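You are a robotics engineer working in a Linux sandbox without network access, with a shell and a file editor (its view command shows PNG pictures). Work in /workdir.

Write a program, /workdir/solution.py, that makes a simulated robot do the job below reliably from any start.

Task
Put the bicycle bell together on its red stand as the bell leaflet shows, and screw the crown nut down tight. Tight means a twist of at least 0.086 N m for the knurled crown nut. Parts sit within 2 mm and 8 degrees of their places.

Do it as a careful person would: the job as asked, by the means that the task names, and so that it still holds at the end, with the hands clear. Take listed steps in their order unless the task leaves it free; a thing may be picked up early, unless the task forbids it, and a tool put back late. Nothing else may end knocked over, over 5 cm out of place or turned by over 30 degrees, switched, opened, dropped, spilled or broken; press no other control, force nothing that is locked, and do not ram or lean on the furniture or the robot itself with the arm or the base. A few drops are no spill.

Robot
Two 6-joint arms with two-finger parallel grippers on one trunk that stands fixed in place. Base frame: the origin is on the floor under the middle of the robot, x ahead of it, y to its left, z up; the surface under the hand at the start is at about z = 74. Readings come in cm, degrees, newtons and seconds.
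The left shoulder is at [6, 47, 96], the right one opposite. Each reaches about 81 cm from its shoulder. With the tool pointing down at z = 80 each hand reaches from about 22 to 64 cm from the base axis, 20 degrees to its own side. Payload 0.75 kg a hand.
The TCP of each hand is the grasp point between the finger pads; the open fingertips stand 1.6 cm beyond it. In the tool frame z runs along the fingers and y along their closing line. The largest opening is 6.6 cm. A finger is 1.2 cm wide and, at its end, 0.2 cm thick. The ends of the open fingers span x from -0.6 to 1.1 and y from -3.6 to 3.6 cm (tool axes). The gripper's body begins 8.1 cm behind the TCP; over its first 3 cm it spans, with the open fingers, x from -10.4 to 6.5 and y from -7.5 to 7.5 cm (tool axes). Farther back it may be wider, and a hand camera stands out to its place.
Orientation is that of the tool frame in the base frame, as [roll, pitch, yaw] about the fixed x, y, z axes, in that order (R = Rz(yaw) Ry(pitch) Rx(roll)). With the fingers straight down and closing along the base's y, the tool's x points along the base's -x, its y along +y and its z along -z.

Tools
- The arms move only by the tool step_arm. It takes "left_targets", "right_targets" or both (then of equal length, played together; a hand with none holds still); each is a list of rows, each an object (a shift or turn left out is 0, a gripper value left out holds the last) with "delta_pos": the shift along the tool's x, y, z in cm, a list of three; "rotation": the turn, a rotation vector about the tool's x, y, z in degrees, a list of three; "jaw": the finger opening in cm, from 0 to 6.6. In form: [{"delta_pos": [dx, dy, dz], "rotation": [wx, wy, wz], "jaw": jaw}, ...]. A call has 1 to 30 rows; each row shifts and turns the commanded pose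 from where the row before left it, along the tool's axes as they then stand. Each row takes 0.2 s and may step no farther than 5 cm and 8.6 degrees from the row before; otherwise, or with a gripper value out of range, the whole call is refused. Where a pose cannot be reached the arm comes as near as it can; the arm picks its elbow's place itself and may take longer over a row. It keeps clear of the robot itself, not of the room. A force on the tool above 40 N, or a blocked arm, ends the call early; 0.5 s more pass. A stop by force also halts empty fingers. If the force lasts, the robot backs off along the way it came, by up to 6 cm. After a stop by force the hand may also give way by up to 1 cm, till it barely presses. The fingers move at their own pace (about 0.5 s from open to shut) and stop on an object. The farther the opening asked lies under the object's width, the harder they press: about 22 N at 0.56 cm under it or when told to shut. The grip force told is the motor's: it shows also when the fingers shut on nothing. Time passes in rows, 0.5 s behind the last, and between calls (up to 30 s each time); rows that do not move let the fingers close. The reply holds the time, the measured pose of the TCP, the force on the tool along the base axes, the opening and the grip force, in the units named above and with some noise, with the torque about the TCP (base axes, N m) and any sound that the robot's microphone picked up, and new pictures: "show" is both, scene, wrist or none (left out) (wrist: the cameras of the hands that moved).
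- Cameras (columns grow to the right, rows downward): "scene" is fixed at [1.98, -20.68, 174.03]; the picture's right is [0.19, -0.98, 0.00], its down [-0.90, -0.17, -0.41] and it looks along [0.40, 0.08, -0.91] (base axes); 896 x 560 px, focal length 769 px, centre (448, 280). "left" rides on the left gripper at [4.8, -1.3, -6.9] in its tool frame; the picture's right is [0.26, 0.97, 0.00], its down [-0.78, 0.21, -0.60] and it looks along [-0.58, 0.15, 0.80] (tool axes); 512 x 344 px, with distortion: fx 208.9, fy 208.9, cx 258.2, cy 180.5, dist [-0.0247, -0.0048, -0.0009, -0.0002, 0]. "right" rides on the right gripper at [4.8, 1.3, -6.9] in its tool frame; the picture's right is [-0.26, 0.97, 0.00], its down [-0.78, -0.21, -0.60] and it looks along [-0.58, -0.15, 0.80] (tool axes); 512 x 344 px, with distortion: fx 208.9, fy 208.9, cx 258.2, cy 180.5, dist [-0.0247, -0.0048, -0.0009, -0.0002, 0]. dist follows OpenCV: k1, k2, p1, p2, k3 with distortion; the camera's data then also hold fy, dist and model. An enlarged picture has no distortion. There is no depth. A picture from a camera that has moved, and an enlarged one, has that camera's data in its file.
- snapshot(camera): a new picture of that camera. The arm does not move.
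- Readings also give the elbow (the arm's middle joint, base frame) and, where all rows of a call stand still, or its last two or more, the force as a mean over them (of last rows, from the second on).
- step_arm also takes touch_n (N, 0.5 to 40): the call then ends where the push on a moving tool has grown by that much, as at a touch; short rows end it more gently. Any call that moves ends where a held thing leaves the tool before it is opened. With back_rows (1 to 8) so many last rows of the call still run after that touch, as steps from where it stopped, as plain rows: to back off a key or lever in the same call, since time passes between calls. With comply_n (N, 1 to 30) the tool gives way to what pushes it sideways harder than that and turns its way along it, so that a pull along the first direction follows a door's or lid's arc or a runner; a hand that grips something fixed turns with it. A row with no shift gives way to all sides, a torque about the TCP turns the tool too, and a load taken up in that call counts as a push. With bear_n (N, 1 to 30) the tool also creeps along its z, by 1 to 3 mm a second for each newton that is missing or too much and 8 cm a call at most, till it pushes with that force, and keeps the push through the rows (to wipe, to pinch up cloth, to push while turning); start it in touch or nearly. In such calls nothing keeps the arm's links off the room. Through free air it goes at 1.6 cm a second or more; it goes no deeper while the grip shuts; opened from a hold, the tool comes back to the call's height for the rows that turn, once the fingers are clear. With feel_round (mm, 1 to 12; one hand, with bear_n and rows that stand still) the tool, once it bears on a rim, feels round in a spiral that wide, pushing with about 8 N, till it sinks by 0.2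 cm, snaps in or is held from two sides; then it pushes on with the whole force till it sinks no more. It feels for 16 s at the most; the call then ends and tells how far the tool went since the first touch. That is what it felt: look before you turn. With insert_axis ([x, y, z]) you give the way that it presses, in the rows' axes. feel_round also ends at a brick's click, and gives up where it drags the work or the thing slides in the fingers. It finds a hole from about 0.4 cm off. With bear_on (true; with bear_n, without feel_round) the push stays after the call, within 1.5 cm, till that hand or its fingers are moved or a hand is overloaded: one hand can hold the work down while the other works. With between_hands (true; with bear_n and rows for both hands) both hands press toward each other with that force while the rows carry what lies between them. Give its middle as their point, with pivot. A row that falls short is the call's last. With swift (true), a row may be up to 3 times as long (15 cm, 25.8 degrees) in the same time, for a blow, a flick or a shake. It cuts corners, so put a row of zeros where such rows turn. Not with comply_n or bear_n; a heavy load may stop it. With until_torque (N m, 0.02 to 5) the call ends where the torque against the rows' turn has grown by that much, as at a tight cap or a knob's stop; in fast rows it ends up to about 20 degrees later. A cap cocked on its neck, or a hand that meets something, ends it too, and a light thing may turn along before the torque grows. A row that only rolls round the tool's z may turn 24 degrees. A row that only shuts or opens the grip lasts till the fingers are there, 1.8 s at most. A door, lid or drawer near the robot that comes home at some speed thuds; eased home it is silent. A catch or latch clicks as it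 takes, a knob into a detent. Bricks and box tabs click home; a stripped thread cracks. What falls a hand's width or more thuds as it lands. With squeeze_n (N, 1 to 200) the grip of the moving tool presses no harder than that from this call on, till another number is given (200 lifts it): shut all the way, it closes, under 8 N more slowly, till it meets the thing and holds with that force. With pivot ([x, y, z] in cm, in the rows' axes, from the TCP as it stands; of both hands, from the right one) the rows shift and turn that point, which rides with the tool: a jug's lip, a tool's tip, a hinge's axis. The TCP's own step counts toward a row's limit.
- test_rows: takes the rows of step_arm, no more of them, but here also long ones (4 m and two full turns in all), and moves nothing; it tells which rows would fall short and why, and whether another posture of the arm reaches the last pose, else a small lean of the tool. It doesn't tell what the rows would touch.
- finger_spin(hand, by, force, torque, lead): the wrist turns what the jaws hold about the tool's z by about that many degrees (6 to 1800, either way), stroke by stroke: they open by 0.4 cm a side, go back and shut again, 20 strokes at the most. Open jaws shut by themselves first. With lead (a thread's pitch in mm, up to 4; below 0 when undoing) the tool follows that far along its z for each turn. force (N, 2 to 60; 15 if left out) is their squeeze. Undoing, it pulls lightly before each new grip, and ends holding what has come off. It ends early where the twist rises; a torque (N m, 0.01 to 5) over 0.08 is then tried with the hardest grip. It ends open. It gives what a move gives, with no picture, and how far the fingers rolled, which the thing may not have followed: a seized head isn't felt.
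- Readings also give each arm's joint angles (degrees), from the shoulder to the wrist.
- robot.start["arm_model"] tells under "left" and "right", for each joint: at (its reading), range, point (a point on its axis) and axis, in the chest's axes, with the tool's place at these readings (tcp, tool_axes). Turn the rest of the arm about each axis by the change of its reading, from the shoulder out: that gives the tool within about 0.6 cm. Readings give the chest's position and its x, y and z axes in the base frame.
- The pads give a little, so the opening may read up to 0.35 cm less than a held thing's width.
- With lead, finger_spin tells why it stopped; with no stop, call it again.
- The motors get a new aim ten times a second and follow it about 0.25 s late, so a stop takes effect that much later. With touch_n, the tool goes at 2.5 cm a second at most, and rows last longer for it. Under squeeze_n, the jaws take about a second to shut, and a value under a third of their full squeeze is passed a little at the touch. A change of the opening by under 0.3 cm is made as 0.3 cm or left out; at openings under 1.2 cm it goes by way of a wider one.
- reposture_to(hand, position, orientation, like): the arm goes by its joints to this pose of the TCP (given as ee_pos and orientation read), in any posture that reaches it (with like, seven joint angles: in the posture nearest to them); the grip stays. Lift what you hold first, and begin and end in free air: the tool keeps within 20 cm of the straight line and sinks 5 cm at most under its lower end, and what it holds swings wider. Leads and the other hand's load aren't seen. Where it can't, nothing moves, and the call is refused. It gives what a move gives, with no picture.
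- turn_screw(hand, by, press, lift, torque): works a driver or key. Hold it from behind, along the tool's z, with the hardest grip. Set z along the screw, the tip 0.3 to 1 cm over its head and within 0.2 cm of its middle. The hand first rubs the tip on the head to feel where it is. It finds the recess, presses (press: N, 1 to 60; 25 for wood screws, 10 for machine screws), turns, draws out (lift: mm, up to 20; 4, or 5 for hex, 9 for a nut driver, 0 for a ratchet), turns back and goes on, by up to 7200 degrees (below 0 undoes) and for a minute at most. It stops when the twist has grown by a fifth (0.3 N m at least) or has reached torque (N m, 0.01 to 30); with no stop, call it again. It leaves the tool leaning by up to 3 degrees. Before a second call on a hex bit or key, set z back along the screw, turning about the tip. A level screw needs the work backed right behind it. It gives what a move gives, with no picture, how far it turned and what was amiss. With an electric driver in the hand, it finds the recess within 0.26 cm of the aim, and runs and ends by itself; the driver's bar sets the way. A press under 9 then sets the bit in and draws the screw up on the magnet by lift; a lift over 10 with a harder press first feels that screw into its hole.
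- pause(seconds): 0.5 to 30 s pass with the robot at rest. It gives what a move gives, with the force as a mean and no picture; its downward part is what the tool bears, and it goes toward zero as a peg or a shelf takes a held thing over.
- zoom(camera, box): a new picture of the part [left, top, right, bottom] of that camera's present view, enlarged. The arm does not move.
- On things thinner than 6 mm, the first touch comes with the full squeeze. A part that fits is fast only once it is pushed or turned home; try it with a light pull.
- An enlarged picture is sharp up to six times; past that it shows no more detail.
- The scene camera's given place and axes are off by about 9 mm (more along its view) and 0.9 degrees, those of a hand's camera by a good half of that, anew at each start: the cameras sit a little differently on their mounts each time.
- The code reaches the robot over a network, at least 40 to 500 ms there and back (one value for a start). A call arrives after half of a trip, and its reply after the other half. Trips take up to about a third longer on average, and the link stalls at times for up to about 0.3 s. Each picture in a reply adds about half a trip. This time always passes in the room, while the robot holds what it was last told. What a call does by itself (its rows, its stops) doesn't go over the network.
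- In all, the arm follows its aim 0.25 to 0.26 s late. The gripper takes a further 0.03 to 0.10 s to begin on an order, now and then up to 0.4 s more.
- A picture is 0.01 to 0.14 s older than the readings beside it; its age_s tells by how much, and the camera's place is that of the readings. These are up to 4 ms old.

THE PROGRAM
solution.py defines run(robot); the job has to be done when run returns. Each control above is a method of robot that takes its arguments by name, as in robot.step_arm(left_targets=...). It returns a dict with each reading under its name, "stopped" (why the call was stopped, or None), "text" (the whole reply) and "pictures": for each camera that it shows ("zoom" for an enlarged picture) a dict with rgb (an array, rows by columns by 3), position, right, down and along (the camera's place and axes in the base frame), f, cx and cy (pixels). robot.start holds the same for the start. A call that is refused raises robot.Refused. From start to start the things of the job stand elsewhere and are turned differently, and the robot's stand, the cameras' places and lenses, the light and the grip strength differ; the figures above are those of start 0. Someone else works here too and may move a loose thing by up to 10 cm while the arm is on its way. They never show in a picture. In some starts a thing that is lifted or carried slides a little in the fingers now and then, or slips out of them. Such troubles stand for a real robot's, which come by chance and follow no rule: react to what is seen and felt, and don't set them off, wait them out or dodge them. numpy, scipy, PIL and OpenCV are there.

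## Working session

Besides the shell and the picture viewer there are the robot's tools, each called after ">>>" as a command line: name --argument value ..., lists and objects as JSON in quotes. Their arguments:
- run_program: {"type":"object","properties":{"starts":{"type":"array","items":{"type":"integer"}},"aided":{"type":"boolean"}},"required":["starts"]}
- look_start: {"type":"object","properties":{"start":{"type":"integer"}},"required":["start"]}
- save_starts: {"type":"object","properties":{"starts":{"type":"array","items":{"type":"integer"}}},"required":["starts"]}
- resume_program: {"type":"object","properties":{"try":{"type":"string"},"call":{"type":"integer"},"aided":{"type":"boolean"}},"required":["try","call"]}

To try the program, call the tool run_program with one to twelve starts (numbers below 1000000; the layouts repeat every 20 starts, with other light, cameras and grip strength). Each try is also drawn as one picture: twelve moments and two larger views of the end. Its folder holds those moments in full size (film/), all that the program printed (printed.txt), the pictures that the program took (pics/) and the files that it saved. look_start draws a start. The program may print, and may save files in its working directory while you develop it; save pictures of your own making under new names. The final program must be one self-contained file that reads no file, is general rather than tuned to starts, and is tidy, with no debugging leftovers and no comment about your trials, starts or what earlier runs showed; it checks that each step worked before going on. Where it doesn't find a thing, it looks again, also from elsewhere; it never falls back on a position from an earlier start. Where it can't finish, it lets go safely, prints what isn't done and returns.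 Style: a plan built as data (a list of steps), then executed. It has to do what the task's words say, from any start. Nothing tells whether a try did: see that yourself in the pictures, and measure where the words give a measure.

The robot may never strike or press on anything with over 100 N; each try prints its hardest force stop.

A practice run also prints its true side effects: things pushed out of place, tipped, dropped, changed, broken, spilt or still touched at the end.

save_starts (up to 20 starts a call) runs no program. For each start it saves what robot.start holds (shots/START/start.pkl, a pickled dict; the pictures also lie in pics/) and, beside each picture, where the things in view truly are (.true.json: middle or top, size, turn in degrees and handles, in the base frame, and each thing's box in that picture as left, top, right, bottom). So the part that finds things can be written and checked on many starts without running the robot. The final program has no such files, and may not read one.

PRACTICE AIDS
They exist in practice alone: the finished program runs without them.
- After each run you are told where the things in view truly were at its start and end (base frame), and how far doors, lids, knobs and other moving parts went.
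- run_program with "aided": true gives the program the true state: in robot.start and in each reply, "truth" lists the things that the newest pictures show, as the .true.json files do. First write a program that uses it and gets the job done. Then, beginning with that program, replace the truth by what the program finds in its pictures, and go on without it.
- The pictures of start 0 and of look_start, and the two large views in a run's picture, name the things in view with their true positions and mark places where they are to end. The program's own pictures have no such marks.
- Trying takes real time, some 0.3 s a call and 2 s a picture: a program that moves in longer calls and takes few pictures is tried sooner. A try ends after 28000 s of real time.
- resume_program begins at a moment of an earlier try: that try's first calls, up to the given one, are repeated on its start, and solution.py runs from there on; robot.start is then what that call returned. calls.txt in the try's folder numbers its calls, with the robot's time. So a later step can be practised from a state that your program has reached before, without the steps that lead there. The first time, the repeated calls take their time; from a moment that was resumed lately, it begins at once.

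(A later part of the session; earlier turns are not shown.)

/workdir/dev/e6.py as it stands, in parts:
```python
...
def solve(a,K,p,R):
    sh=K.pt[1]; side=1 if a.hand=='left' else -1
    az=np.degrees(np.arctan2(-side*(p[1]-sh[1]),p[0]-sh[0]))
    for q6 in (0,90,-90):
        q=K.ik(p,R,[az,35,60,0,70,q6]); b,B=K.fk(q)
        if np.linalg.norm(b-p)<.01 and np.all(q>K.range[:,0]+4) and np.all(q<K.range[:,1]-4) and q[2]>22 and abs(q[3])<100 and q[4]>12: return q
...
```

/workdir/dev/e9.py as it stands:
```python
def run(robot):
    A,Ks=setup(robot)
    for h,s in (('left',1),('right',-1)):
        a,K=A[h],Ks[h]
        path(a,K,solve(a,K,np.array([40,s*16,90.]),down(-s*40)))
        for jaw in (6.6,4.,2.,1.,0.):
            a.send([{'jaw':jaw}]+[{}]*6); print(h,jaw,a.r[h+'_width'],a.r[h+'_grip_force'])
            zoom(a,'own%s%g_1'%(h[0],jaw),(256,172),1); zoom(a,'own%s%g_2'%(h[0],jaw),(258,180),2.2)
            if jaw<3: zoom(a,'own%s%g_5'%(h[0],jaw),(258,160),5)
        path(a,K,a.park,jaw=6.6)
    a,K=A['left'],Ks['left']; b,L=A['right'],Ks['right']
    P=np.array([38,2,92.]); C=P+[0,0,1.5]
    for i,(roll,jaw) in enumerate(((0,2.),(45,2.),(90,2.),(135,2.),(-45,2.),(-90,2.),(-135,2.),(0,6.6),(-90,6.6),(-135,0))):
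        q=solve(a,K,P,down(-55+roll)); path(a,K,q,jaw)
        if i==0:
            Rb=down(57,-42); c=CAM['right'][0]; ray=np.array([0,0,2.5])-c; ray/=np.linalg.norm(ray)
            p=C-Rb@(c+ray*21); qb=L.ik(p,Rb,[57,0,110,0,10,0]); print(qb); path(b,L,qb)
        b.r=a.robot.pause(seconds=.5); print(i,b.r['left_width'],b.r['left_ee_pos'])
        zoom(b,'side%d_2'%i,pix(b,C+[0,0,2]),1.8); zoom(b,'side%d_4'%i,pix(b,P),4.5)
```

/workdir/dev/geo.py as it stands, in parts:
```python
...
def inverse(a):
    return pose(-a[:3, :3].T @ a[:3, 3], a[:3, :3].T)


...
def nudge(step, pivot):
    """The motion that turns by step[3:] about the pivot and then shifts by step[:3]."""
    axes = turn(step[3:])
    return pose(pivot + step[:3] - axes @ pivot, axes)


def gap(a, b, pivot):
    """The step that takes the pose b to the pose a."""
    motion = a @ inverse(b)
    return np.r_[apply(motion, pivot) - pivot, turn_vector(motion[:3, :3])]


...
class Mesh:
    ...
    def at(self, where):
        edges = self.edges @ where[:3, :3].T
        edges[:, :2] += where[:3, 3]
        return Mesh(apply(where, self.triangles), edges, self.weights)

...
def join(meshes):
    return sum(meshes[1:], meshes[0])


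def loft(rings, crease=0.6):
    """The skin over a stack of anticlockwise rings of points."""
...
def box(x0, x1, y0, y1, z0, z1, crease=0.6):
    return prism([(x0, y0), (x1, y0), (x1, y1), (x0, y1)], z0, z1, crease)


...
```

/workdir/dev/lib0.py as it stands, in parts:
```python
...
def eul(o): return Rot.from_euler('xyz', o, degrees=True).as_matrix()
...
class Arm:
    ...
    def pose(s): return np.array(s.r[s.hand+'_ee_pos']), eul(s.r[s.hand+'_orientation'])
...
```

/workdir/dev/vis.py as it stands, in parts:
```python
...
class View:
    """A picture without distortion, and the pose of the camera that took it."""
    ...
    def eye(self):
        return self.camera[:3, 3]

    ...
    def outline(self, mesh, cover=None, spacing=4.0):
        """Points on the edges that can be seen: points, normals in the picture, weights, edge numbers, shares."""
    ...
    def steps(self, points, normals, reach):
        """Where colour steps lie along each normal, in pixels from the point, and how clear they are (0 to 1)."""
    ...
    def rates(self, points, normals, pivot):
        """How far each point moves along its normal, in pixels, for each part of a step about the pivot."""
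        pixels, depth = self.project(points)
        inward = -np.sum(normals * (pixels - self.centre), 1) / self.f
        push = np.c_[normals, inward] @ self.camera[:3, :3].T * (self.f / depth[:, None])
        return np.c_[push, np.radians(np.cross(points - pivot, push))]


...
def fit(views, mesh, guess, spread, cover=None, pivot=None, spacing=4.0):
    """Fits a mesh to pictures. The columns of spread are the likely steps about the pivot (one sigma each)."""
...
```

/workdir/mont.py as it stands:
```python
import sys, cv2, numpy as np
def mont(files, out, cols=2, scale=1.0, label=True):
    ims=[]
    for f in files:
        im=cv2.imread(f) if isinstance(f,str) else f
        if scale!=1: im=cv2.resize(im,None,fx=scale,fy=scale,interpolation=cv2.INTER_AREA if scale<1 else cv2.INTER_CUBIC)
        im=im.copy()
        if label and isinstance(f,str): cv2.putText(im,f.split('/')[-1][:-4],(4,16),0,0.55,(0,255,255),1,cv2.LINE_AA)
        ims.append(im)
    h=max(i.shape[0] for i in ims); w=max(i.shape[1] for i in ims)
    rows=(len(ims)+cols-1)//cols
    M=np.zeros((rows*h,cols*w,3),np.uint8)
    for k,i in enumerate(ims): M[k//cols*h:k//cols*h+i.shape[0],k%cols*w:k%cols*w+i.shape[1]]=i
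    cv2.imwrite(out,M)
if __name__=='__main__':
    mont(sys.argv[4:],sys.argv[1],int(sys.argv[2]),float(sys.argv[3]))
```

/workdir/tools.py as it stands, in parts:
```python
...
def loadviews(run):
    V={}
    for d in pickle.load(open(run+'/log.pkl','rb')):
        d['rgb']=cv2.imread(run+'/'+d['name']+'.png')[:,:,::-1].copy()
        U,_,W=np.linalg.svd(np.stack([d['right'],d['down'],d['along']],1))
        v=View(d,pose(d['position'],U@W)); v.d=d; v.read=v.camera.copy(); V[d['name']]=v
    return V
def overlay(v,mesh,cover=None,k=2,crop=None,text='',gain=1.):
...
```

>>> run_program --starts '[1,3]'

```text
start 1: the program ran to its end; ended at 114 s after 84 calls; force stops 0; side effects: none; picture: runs/011_start1/film.png
truly, at the start (base frame, cm): thumb lever middle [33.0, -8.2, 75.6], turned 31.0 degrees; return spring middle [33.9, 8.1, 75.2], turned -58.0 degrees; white gear middle [35.5, 12.5, 75.9], turned -90.0 degrees; brass pinion middle [35.5, 20.0, 76.0], turned -90.0 degrees; green rotor middle [43.5, 13.5, 76.2], turned -90.0 degrees; striker ring middle [43.8, 21.0, 75.9], turned -90.0 degrees; striker ring middle [50.6, 21.0, 75.9], turned -90.0 degrees; chrome dome middle [44.9, -13.0, 76.0], turned 166.0 degrees; knurled crown nut middle [34.7, -16.4, 75.5], turned -27.0 degrees; bell stand middle [44.0, 1.0, 79.7], turned -90.0 degrees; bell board middle [43.0, 1.0, 75.1], turned -90.0 degrees; bell leaflet middle [70.0, -26.5, 87.3], turned -90.0 degrees; folded orange t-shirt middle [72.5, 29.2, 77.1], turned -89.0 degrees
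truly, at the end (base frame, cm): thumb lever middle [33.0, -8.2, 75.6], turned 31.0 degrees; return spring middle [33.9, 8.1, 75.2], turned -58.0 degrees; white gear middle [35.5, 12.5, 75.9], turned -90.0 degrees; brass pinion middle [35.5, 20.0, 76.0], turned -90.0 degrees; green rotor middle [43.5, 13.5, 76.2], turned -90.0 degrees; striker ring middle [43.8, 21.0, 75.9], turned -90.0 degrees; striker ring middle [50.6, 21.0, 75.9], turned -90.0 degrees; chrome dome middle [44.9, -13.0, 76.0], turned 166.0 degrees; knurled crown nut middle [34.7, -16.4, 75.5], turned -27.0 degrees; bell stand middle [44.0, 1.0, 79.7], turned -90.0 degrees; bell board middle [43.0, 1.0, 75.1], turned -90.0 degrees; orange t-shirt middle [73.7, 6.5, 76.6], its own corners (two of the hem, then the upper outer ends) [[71.4, 12.0, 74.6], [76.1, 9.5, 74.2], [70.3, 5.6, 74.1], [88.3, 6.7, 74.7]], the middle of its top edge [77.5, 2.6, 74.2], 20% lying open; bell leaflet middle [70.0, -26.5, 87.3], turned -90.0 degrees
left 6.6 6.59 0.1
left 4.0 4.0 0.1
left 2.0 2.0 0.1
left 1.0 0.99 0.1
left 0.0 0.0 25.3
right 6.6 6.59 0.0
right 4.0 4.0 0.2
right 2.0 2.0 0.0
right 1.0 0.99 0.0
right 0.0 0.0 26.2
[ 58.888   0.909 112.714  -3.046  24.464   4.137]
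0 2.02 [38.14, 2.06, 92.31]
1 2.02 [38.14, 2.04, 92.24]
2 2.02 [38.14, 2.06, 91.89]
3 2.02 [38.06, 2.07, 91.96]
4 2.02 [38.08, 2.04, 91.75]
5 2.02 [38.11, 2.06, 91.82]
6 2.02 [38.08, 2.1, 91.76]
7 6.59 [38.12, 2.04, 91.76]
8 6.59 [38.14, 2.06, 91.81]
9 0.0 [38.14, 2.01, 91.72]

start 3: the program ran to its end; ended at 119 s after 84 calls; force stops 0; side effects: none; picture: runs/011_start3/film.png
truly, at the start (base frame, cm): thumb lever middle [48.8, 6.9, 75.6], turned 120.0 degrees; return spring middle [26.8, 6.9, 75.2], turned -1.0 degrees; white gear middle [30.5, 17.5, 75.9], turned -90.0 degrees; brass pinion middle [30.5, 25.0, 76.0], turned -90.0 degrees; green rotor middle [38.5, 18.5, 76.2], turned -90.0 degrees; striker ring middle [38.8, 26.0, 75.9], turned -90.0 degrees; striker ring middle [45.6, 26.0, 75.9], turned -90.0 degrees; chrome dome middle [38.6, -17.7, 76.0], turned -110.0 degrees; knurled crown nut middle [31.1, 0.7, 75.5], turned 13.0 degrees; bell stand middle [39.0, 6.0, 79.7], turned -90.0 degrees; bell board middle [38.0, 6.0, 75.1], turned -90.0 degrees; bell leaflet middle [65.0, -21.5, 87.3], turned -90.0 degrees; folded orange t-shirt middle [67.5, 34.2, 77.1], turned -89.0 degrees; folded orange t-shirt middle [68.0, 34.8, 75.0], turned -91.0 degrees; orange t-shirt middle [68.7, 11.5, 76.6], its own corners (two of the hem, then the upper outer ends) [[66.4, 17.0, 74.6], [71.1, 14.5, 74.2], [65.3, 10.6, 74.1], [83.3, 11.7, 74.7]], the middle of its top edge [72.5, 7.6, 74.2], 20% lying open
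truly, at the end (base frame, cm): thumb lever middle [48.8, 6.9, 75.6], turned 120.0 degrees; return spring middle [26.8, 6.9, 75.2], turned -1.0 degrees; white gear middle [30.5, 17.5, 75.9], turned -90.0 degrees; brass pinion middle [30.5, 25.0, 76.0], turned -90.0 degrees; green rotor middle [38.5, 18.5, 76.2], turned -90.0 degrees; striker ring middle [38.8, 26.0, 75.9], turned -90.0 degrees; striker ring middle [45.6, 26.0, 75.9], turned -90.0 degrees; knurled crown nut middle [31.1, 0.7, 75.5], turned 13.0 degrees; bell stand middle [39.0, 6.0, 79.7], turned -90.0 degrees; bell board middle [38.0, 6.0, 75.1], turned -90.0 degrees; orange t-shirt middle [68.7, 11.5, 76.6], its own corners (two of the hem, then the upper outer ends) [[66.4, 17.0, 74.6], [71.1, 14.5, 74.2], [65.3, 10.6, 74.1], [83.3, 11.7, 74.7]], the middle of its top edge [72.5, 7.6, 74.2], 20% lying open; bell leaflet middle [65.0, -21.5, 87.3], turned -90.0 degrees
left 6.6 6.59 0.0
left 4.0 4.01 0.1
left 2.0 1.99 0.2
left 1.0 1.01 0.1
left 0.0 0.0 25.9
right 6.6 6.59 0.0
right 4.0 4.01 0.0
right 2.0 1.99 0.0
right 1.0 1.01 0.1
right 0.0 0.0 25.5
[ 58.89    0.878 112.745  -3.05   24.467   4.137]
0 2.01 [38.16, 2.16, 91.94]
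1 2.01 [38.17, 2.15, 91.95]
2 2.01 [38.14, 2.17, 91.78]
3 2.01 [38.16, 2.08, 91.98]
4 2.01 [38.19, 2.16, 91.73]
5 2.01 [38.19, 2.13, 91.81]
6 2.01 [38.2, 2.12, 91.81]
7 6.57 [38.14, 2.11, 91.62]
8 6.57 [38.09, 2.13, 91.42]
9 0.0 [38.12, 2.02, 91.72]
```

```bash
cd /workdir; python3 mont.py pics/a.png 4 0.9 runs/011_start1/side{0,1,2,3,4,5,7,9}_2.png runs/011_start1/side{0,1,2,3,4,5,7,9}_4.png; python3 mont.py pics/b.png 3 1.1 runs/011_start1/ownl{6.6,2,0}_1.png runs/011_start1/ownl{6.6,2,0}_2.png runs/011_start1/ownl{2,1,0}_5.png
```

```text
(no output)
```

View /workdir/pics/a.png

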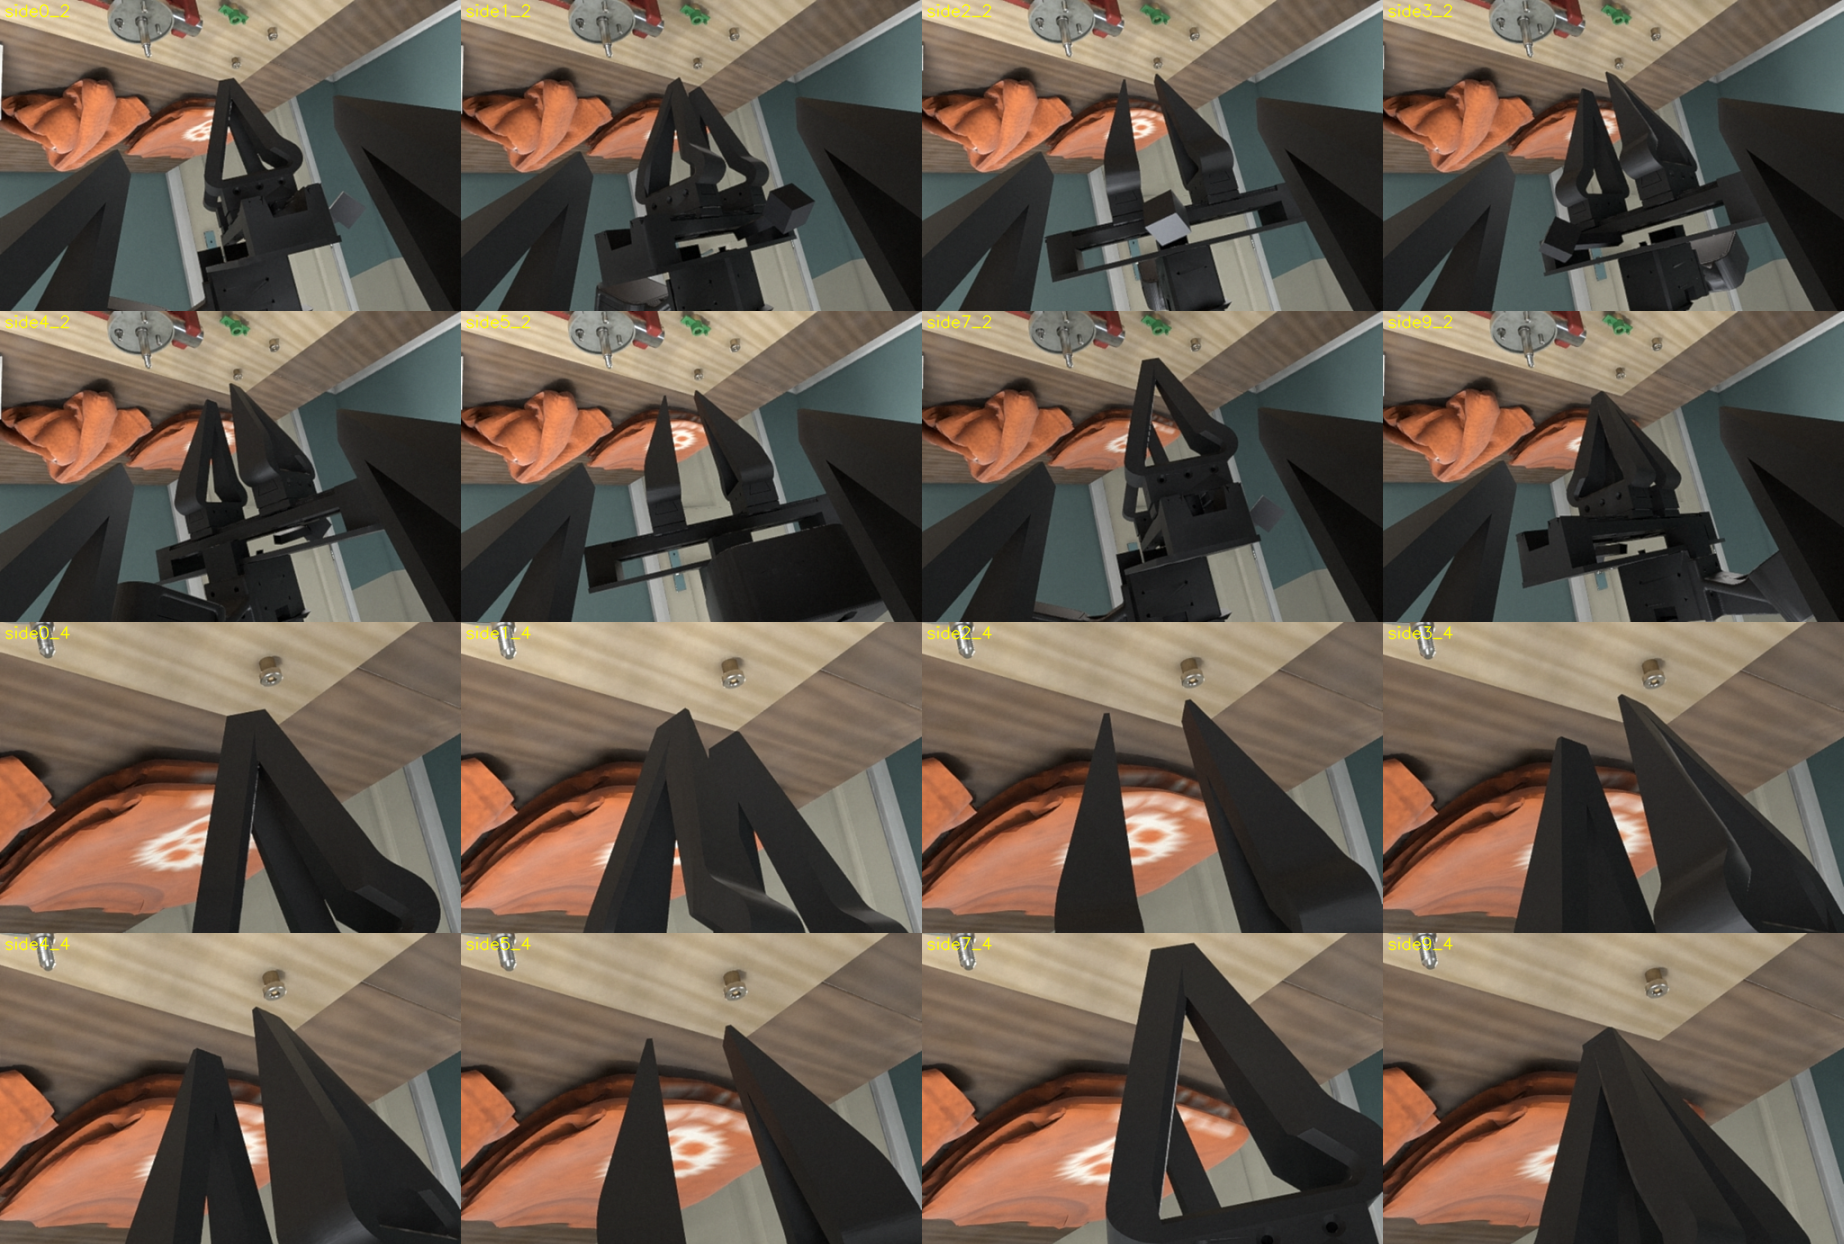

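View /workdir/pics/b.png

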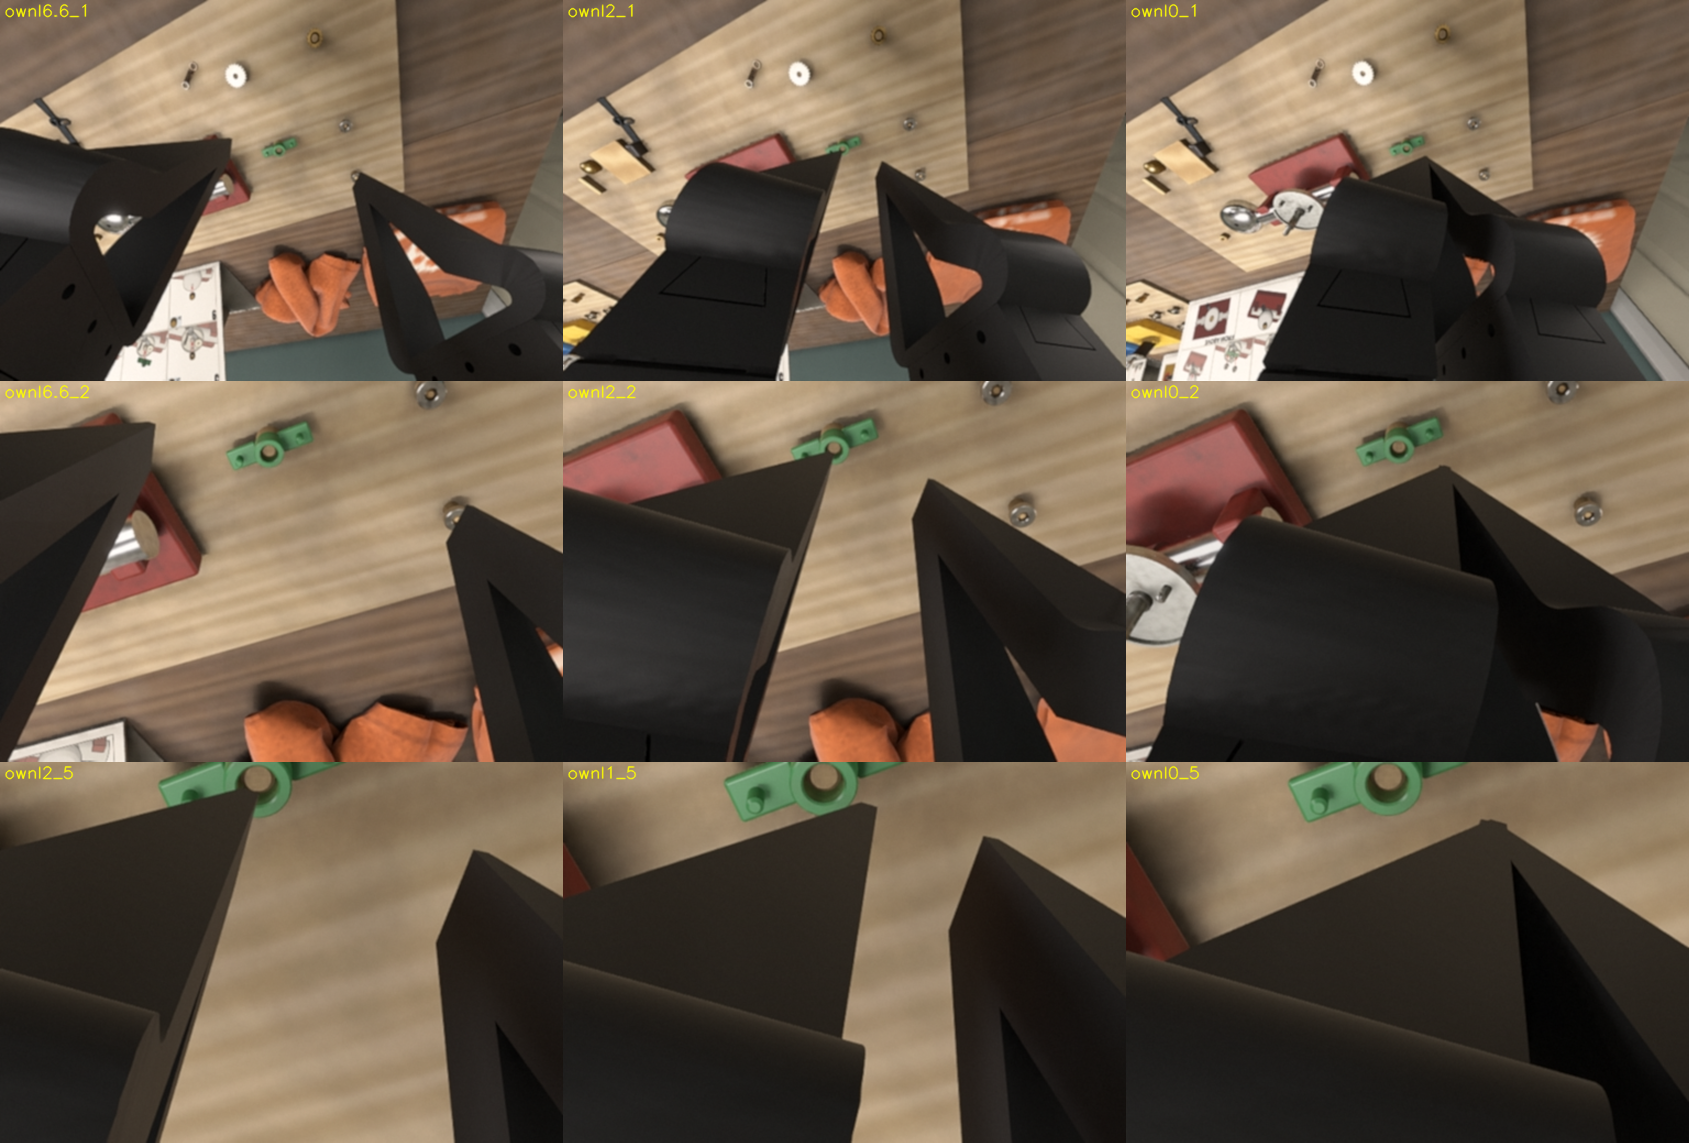

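```bash
cd /workdir; export OMP_NUM_THREADS=1 OPENBLAS_NUM_THREADS=1; cat > fing0.py <<'E'
from tools import *
exec(open('dev/lib0.py').read().split('class Arm')[0])
def finger(P,side,jaw):
    # sections: z, x0, x1, inner, outer
    S=[(P['z3'],P['b3'],P['f3'],P['i3'],P['o3']),(P['z2'],P['b2'],P['f2'],P['i2'],P['o2']),(P['z1'],P['b1'],P['f1'],P['i1'],P['o1']),(P['z0'],P['b0'],P['f0'],P['i0'],P['o0'])]
    rings=[]
    for z,b,f,i,o in S:
        y0,y1=sorted((side*(jaw/2+i),side*(jaw/2+o)))
        rings.append([(b,y0,z),(f,y0,z),(f,y1,z),(b,y1,z)])
    rings=np.array(rings); cap=lambda r:np.tile(r.mean(0),(4,1))
    return loft([cap(rings[0]),*rings,cap(rings[-1])],0)
par=dict(z0=1.6,b0=-.6,f0=.6,i0=0,o0=.2, z1=-2.6,b1=-1.3,f1=2.6,i1=.4,o1=1.7, z2=-3.3,b2=-1.4,f2=3.5,i2=.45,o2=1.9, z3=-4.2,b3=-1.5,f3=3.9,i3=.5,o3=2.1)
def hand(P,jaw): return finger(P,1,jaw)+finger(P,-1,jaw)
if __name__=='__main__':
    V=loadviews('runs/011_start1'); ims=[]
    for n in ['ownl6.6_2','ownl4_2','ownl2_2','ownl0_2','side0_4','side1_4','side2_4','side3_4','side4_4','side5_4','side7_4','side8_4']:
        v=V[n]; r=v.d['reading']; T=pose(r['left_ee_pos'],eul(r['left_orientation'])); M=hand(par,r['left_width'])
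        if n[0]=='s':
            best=None
            for k in range(6):
                m=fit([V[n[:-1]+'2']],M,T,np.array([.8,.8,.8,2,2,2])); 
                if best is None or m.score>best.score: best=m
            m=fit([v],M,best.pose,np.array([.1,.1,.1,1,1,1]))
        else: m=fit([v],M,T,np.array([.3,.3,.3,1,1,1]))
        print(n,m.score,gap(m.pose,T,T[:3,3])); ims.append(overlay(v,M.at(m.pose),k=1,gain=1.6))
    mont(ims,'pics/a.png',4)
E
python3 fing0.py
```

```text
ownl6.6_2 0.315379529065882 [ 0.36   0.47  -0.262 -1.139  1.932 -0.206]
ownl4_2 0.31695323944599524 [ 0.269  0.546 -0.15  -0.194  0.636 -1.125]
ownl2_2 0.39291937416343725 [ 0.248  0.428  0.173  1.626  0.611 -1.174]
ownl0_2 0.043530343759508094 [ 0.117 -0.277  0.253  0.288  0.037 -0.325]
side0_4 0.6959609294950939 [-0.196  0.392  0.344  7.118  4.386  4.665]
side1_4 0.5292193997765943 [-1.088 -0.662  1.175  3.557  5.699  4.452]
side2_4 0.49750846923157543 [-1.208 -0.927  1.26  -0.299 -0.525  5.768]
side3_4 0.3950897801371609 [-0.846 -0.438  0.957 -5.649 -8.849  4.482]
side4_4 0.36749216731687767 [-0.571 -0.213  0.702  2.661  2.274  3.574]
side5_4 0.23762551607902058 [-0.85  -0.52   0.574 -1.146 -2.995  1.741]
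side7_4 0.38646418648454034 [-0.076  0.34   0.266  5.721  3.72   3.634]
side8_4 0.19022695718604932 [-0.606  0.062  0.514  0.807 -1.467  2.389]
```

View /workdir/pics/a.png

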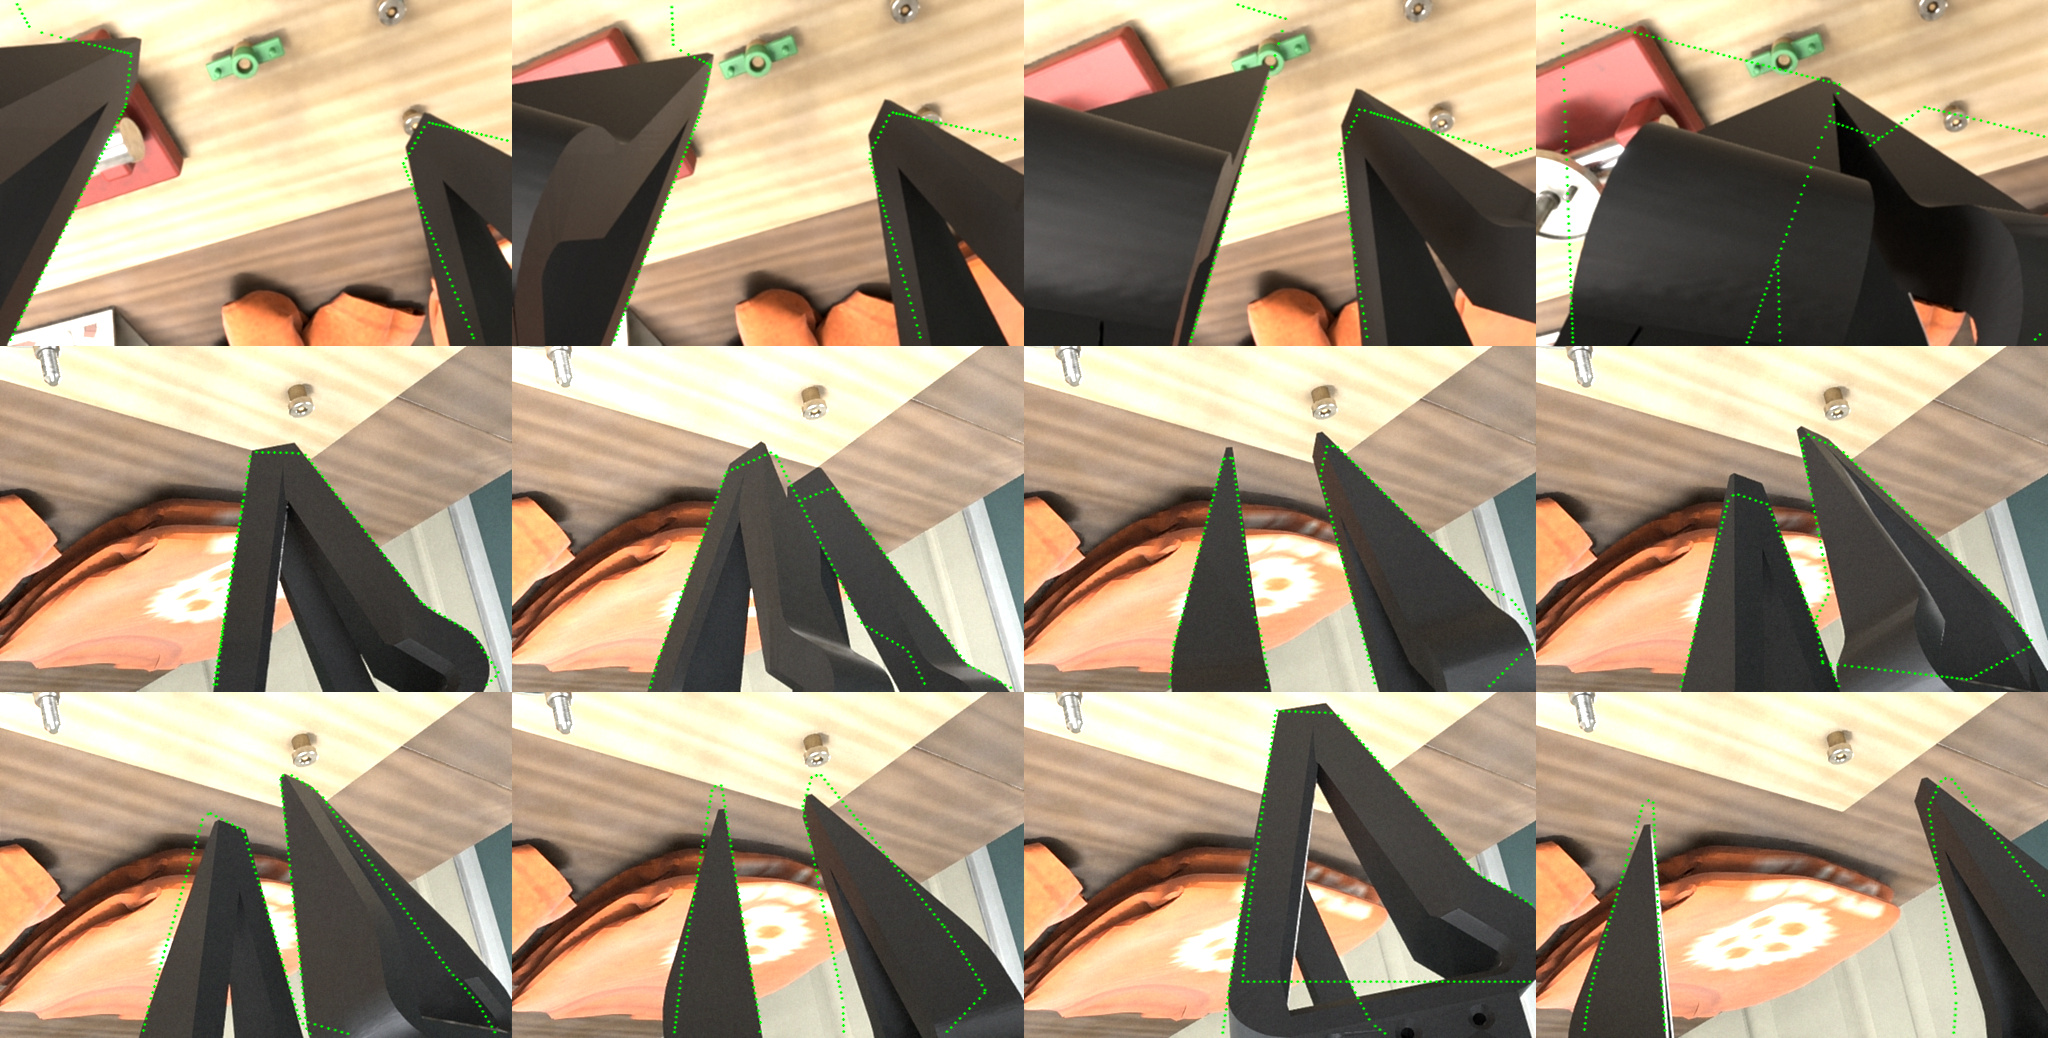

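```bash
cd /workdir; export OMP_NUM_THREADS=1 OPENBLAS_NUM_THREADS=1; cat >> tools.py <<'E'
def general(par,free,items,widths,verbose=True):
    """items: (view, build(par)->mesh in the view's world, cover(par) or None); free: {name: sigma}"""
    par=dict(par); p0=dict(par); keys=list(free); sg=np.array([free[k] for k in keys])
    for width in widths:
        H=np.diag(1/sg**2); g=np.array([p0[k]-par[k] for k in keys])/sg**2; sc=[]
        for v,build,cover,*dep in items:
            M=build(par); P,N,w,e,sh=v.outline(M,cover(par) if cover else None,3.)
            if not len(P): continue
            off,cl=v.steps(P,N,int(2.5*width)+2); near=cl*np.exp(-.5*(off/width)**2); tot=near.sum(1)
            R=v.rates(P,N,np.zeros(3))[:,:3]; pt=lambda m:m.edges[e,0]*(1-sh[:,None])+m.edges[e,1]*sh[:,None]
            A=np.stack([np.sum((pt(build({**par,k:par[k]+1e-4}))-pt(M))/1e-4*R,1) if (not dep or dep[0](k)) else np.zeros(len(P)) for k in keys],1)
            W=w*tot/(tot+.25)/max(1,width/2)**2; Y=(near*off).sum(1)/(tot+1e-9)
            H+=(A.T*W)@A; g+=A.T@(W*Y); sc.append((w*near.max(1)).sum()/w.sum())
        for k,x in zip(keys,np.linalg.solve(H,g)): par[k]+=x
    sd=np.sqrt(np.diag(np.linalg.inv(H)))
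    if verbose: print(np.round(sc,2)); print(', '.join('%s=%.3f(%d)'%(k,par[k],s*1000) for k,s in zip(keys,sd) if not k.startswith('_')))
    return par
def six(par,n): return np.array([par[n+str(i)] for i in range(6)])
def addsix(par,free,n,sg,val=np.zeros(6)):
    for i in range(6): par[n+str(i)]=val[i]; free[n+str(i)]=sg[i//3]
E
cat > fing1.py <<'E'
from tools import *
exec(open('dev/lib0.py').read().split('class Arm')[0])
def finger(P,side,jaw):
    rings=[]
    for d in (3.6,0):
        y0,y1=sorted((side*(jaw/2+P['i0']+d*P['i']),side*(jaw/2+P['o0']+d*P['o']))); b=-P['w']-d*P['b']; f=P['w']+d*P['f']; z=1.6-d
        rings.append([(b,y0,z),(f,y0,z),(f,y1,z),(b,y1,z)])
    rings=np.array(rings); cap=lambda r:np.tile(r.mean(0),(4,1))
    return loft([*rings,cap(rings[-1])],0)
def hand(P,jaw): return finger(P,1,jaw)+finger(P,-1,jaw)
def bulge(side,jaw):
    y0,y1=sorted((side*(jaw/2+.35),side*(jaw/2+2.1)))
    return box(-1.3,2.9,y0,y1,-6,-2.3)
par=dict(w=.5,i0=0,o0=.16,i=.09,o=.35,b=.17,f=.45); free=dict(w=.2,i0=.1,o0=.1,i=.1,o=.1,b=.1,f=.2); items=[]
for run in ('1','3'):
    V=loadviews('runs/011_start'+run)
    def sil(v):
        g=v.rgb.astype(np.float32).max(2); u=View(dict(v.d,rgb=np.repeat(np.clip((g-50)*6,0,200)[:,:,None],3,2).astype(np.uint8)),v.camera); u.d=v.d; u.rgb0=v.rgb; return u
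    if run=='1':
        addsix(par,free,'N',(1,3),[-.7,-.3,.75,0,0,4]); addsix(par,free,'H',(.3,2))
        for k in (0,1,2,3,4,5,6,7,8):
            v=sil(V['side%d_4'%k]); r=v.d['reading']; T=pose(r['left_ee_pos'],eul(r['left_orientation'])); addsix(par,free,'_s%d'%k,(.02,.1))
            items.append((v,lambda P,T=T,r=r,k=k:hand(P,r['left_width']).at(nudge(six(P,'N')+six(P,'_s%d'%k),np.array([38,2,91.]))@T@nudge(six(P,'H'),np.zeros(3))),None,lambda n,k=k:n[0] not in '_M' or n[:3]=='_s%d'%k))
    for h in ('left','right'):
        key='M'+run+h[0]; v=sil(V['own%s6.6_2'%h[0]]); r=v.d['reading']; T=pose(r[h+'_ee_pos'],eul(r[h+'_orientation']))
        m=max((fit([v],hand(par,6.6),T,np.array([.4,.4,.4,.7,.7,.7])) for i in range(5)),key=lambda m:m.score); addsix(par,free,key,(1,1),gap(inverse(T)@m.pose,np.eye(4),np.zeros(3)))
        for n in ['6.6_2','4_2','2_5','1_5']:
            v=sil(V['own'+h[0]+n]); r=v.d['reading']; T=pose(r[h+'_ee_pos'],eul(r[h+'_orientation'])); w=float(n.split('_')[0])
            items.append((v,lambda P,T=T,w=w,key=key:hand(P,w).at(T@nudge(six(P,key),np.zeros(3))),None,lambda n,key=key:n[0] not in '_MNH' or n[:3]==key))
par=general(par,free,items,(20,20,15,15,10,10,6,6,4,3,2,2,1.5,1.5,1))
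ims=[]
for v,b,*_ in items[:17]: v.rgb=v.rgb0; ims.append(overlay(v,b(par),k=1,gain=1.6))
mont(ims[:4]+ims[5:],'pics/a.png',4)
E
python3 fing1.py
```

```text
[0.73 0.6  0.83 0.7  0.72 0.8  0.61 0.38 0.66 0.42 0.66 0.48 0.31 0.32 0.49 0.5  0.46 0.41 0.51 0.52 0.4  0.57 0.69 0.55 0.63]
w=0.496(1), i0=0.015(0), o0=0.158(2), i=0.117(0), o=0.466(1), b=0.408(4), f=0.196(3), N0=0.111(17), N1=0.543(27), N2=-0.019(284), N3=-4.242(97), N4=-1.255(105), N5=4.842(1647), H0=0.340(10), H1=-0.031(12), H2=-0.037(284), H3=0.121(52), H4=-0.376(185), H5=-0.792(1647), M1l0=0.188(5), M1l1=0.607(1), M1l2=0.876(7), M1l3=0.376(42), M1l4=-0.218(186), M1l5=0.590(29), M1r0=-0.028(6), M1r1=0.206(1), M1r2=0.122(7), M1r3=0.546(57), M1r4=0.538(184), M1r5=1.083(54), M3l0=0.555(5), M3l1=0.042(1), M3l2=0.418(7), M3l3=1.436(39), M3l4=-0.808(184), M3l5=0.825(29), M3r0=0.423(5), M3r1=0.058(1), M3r2=0.556(6), M3r3=-0.100(54), M3r4=-0.120(184), M3r5=-0.260(42)
```

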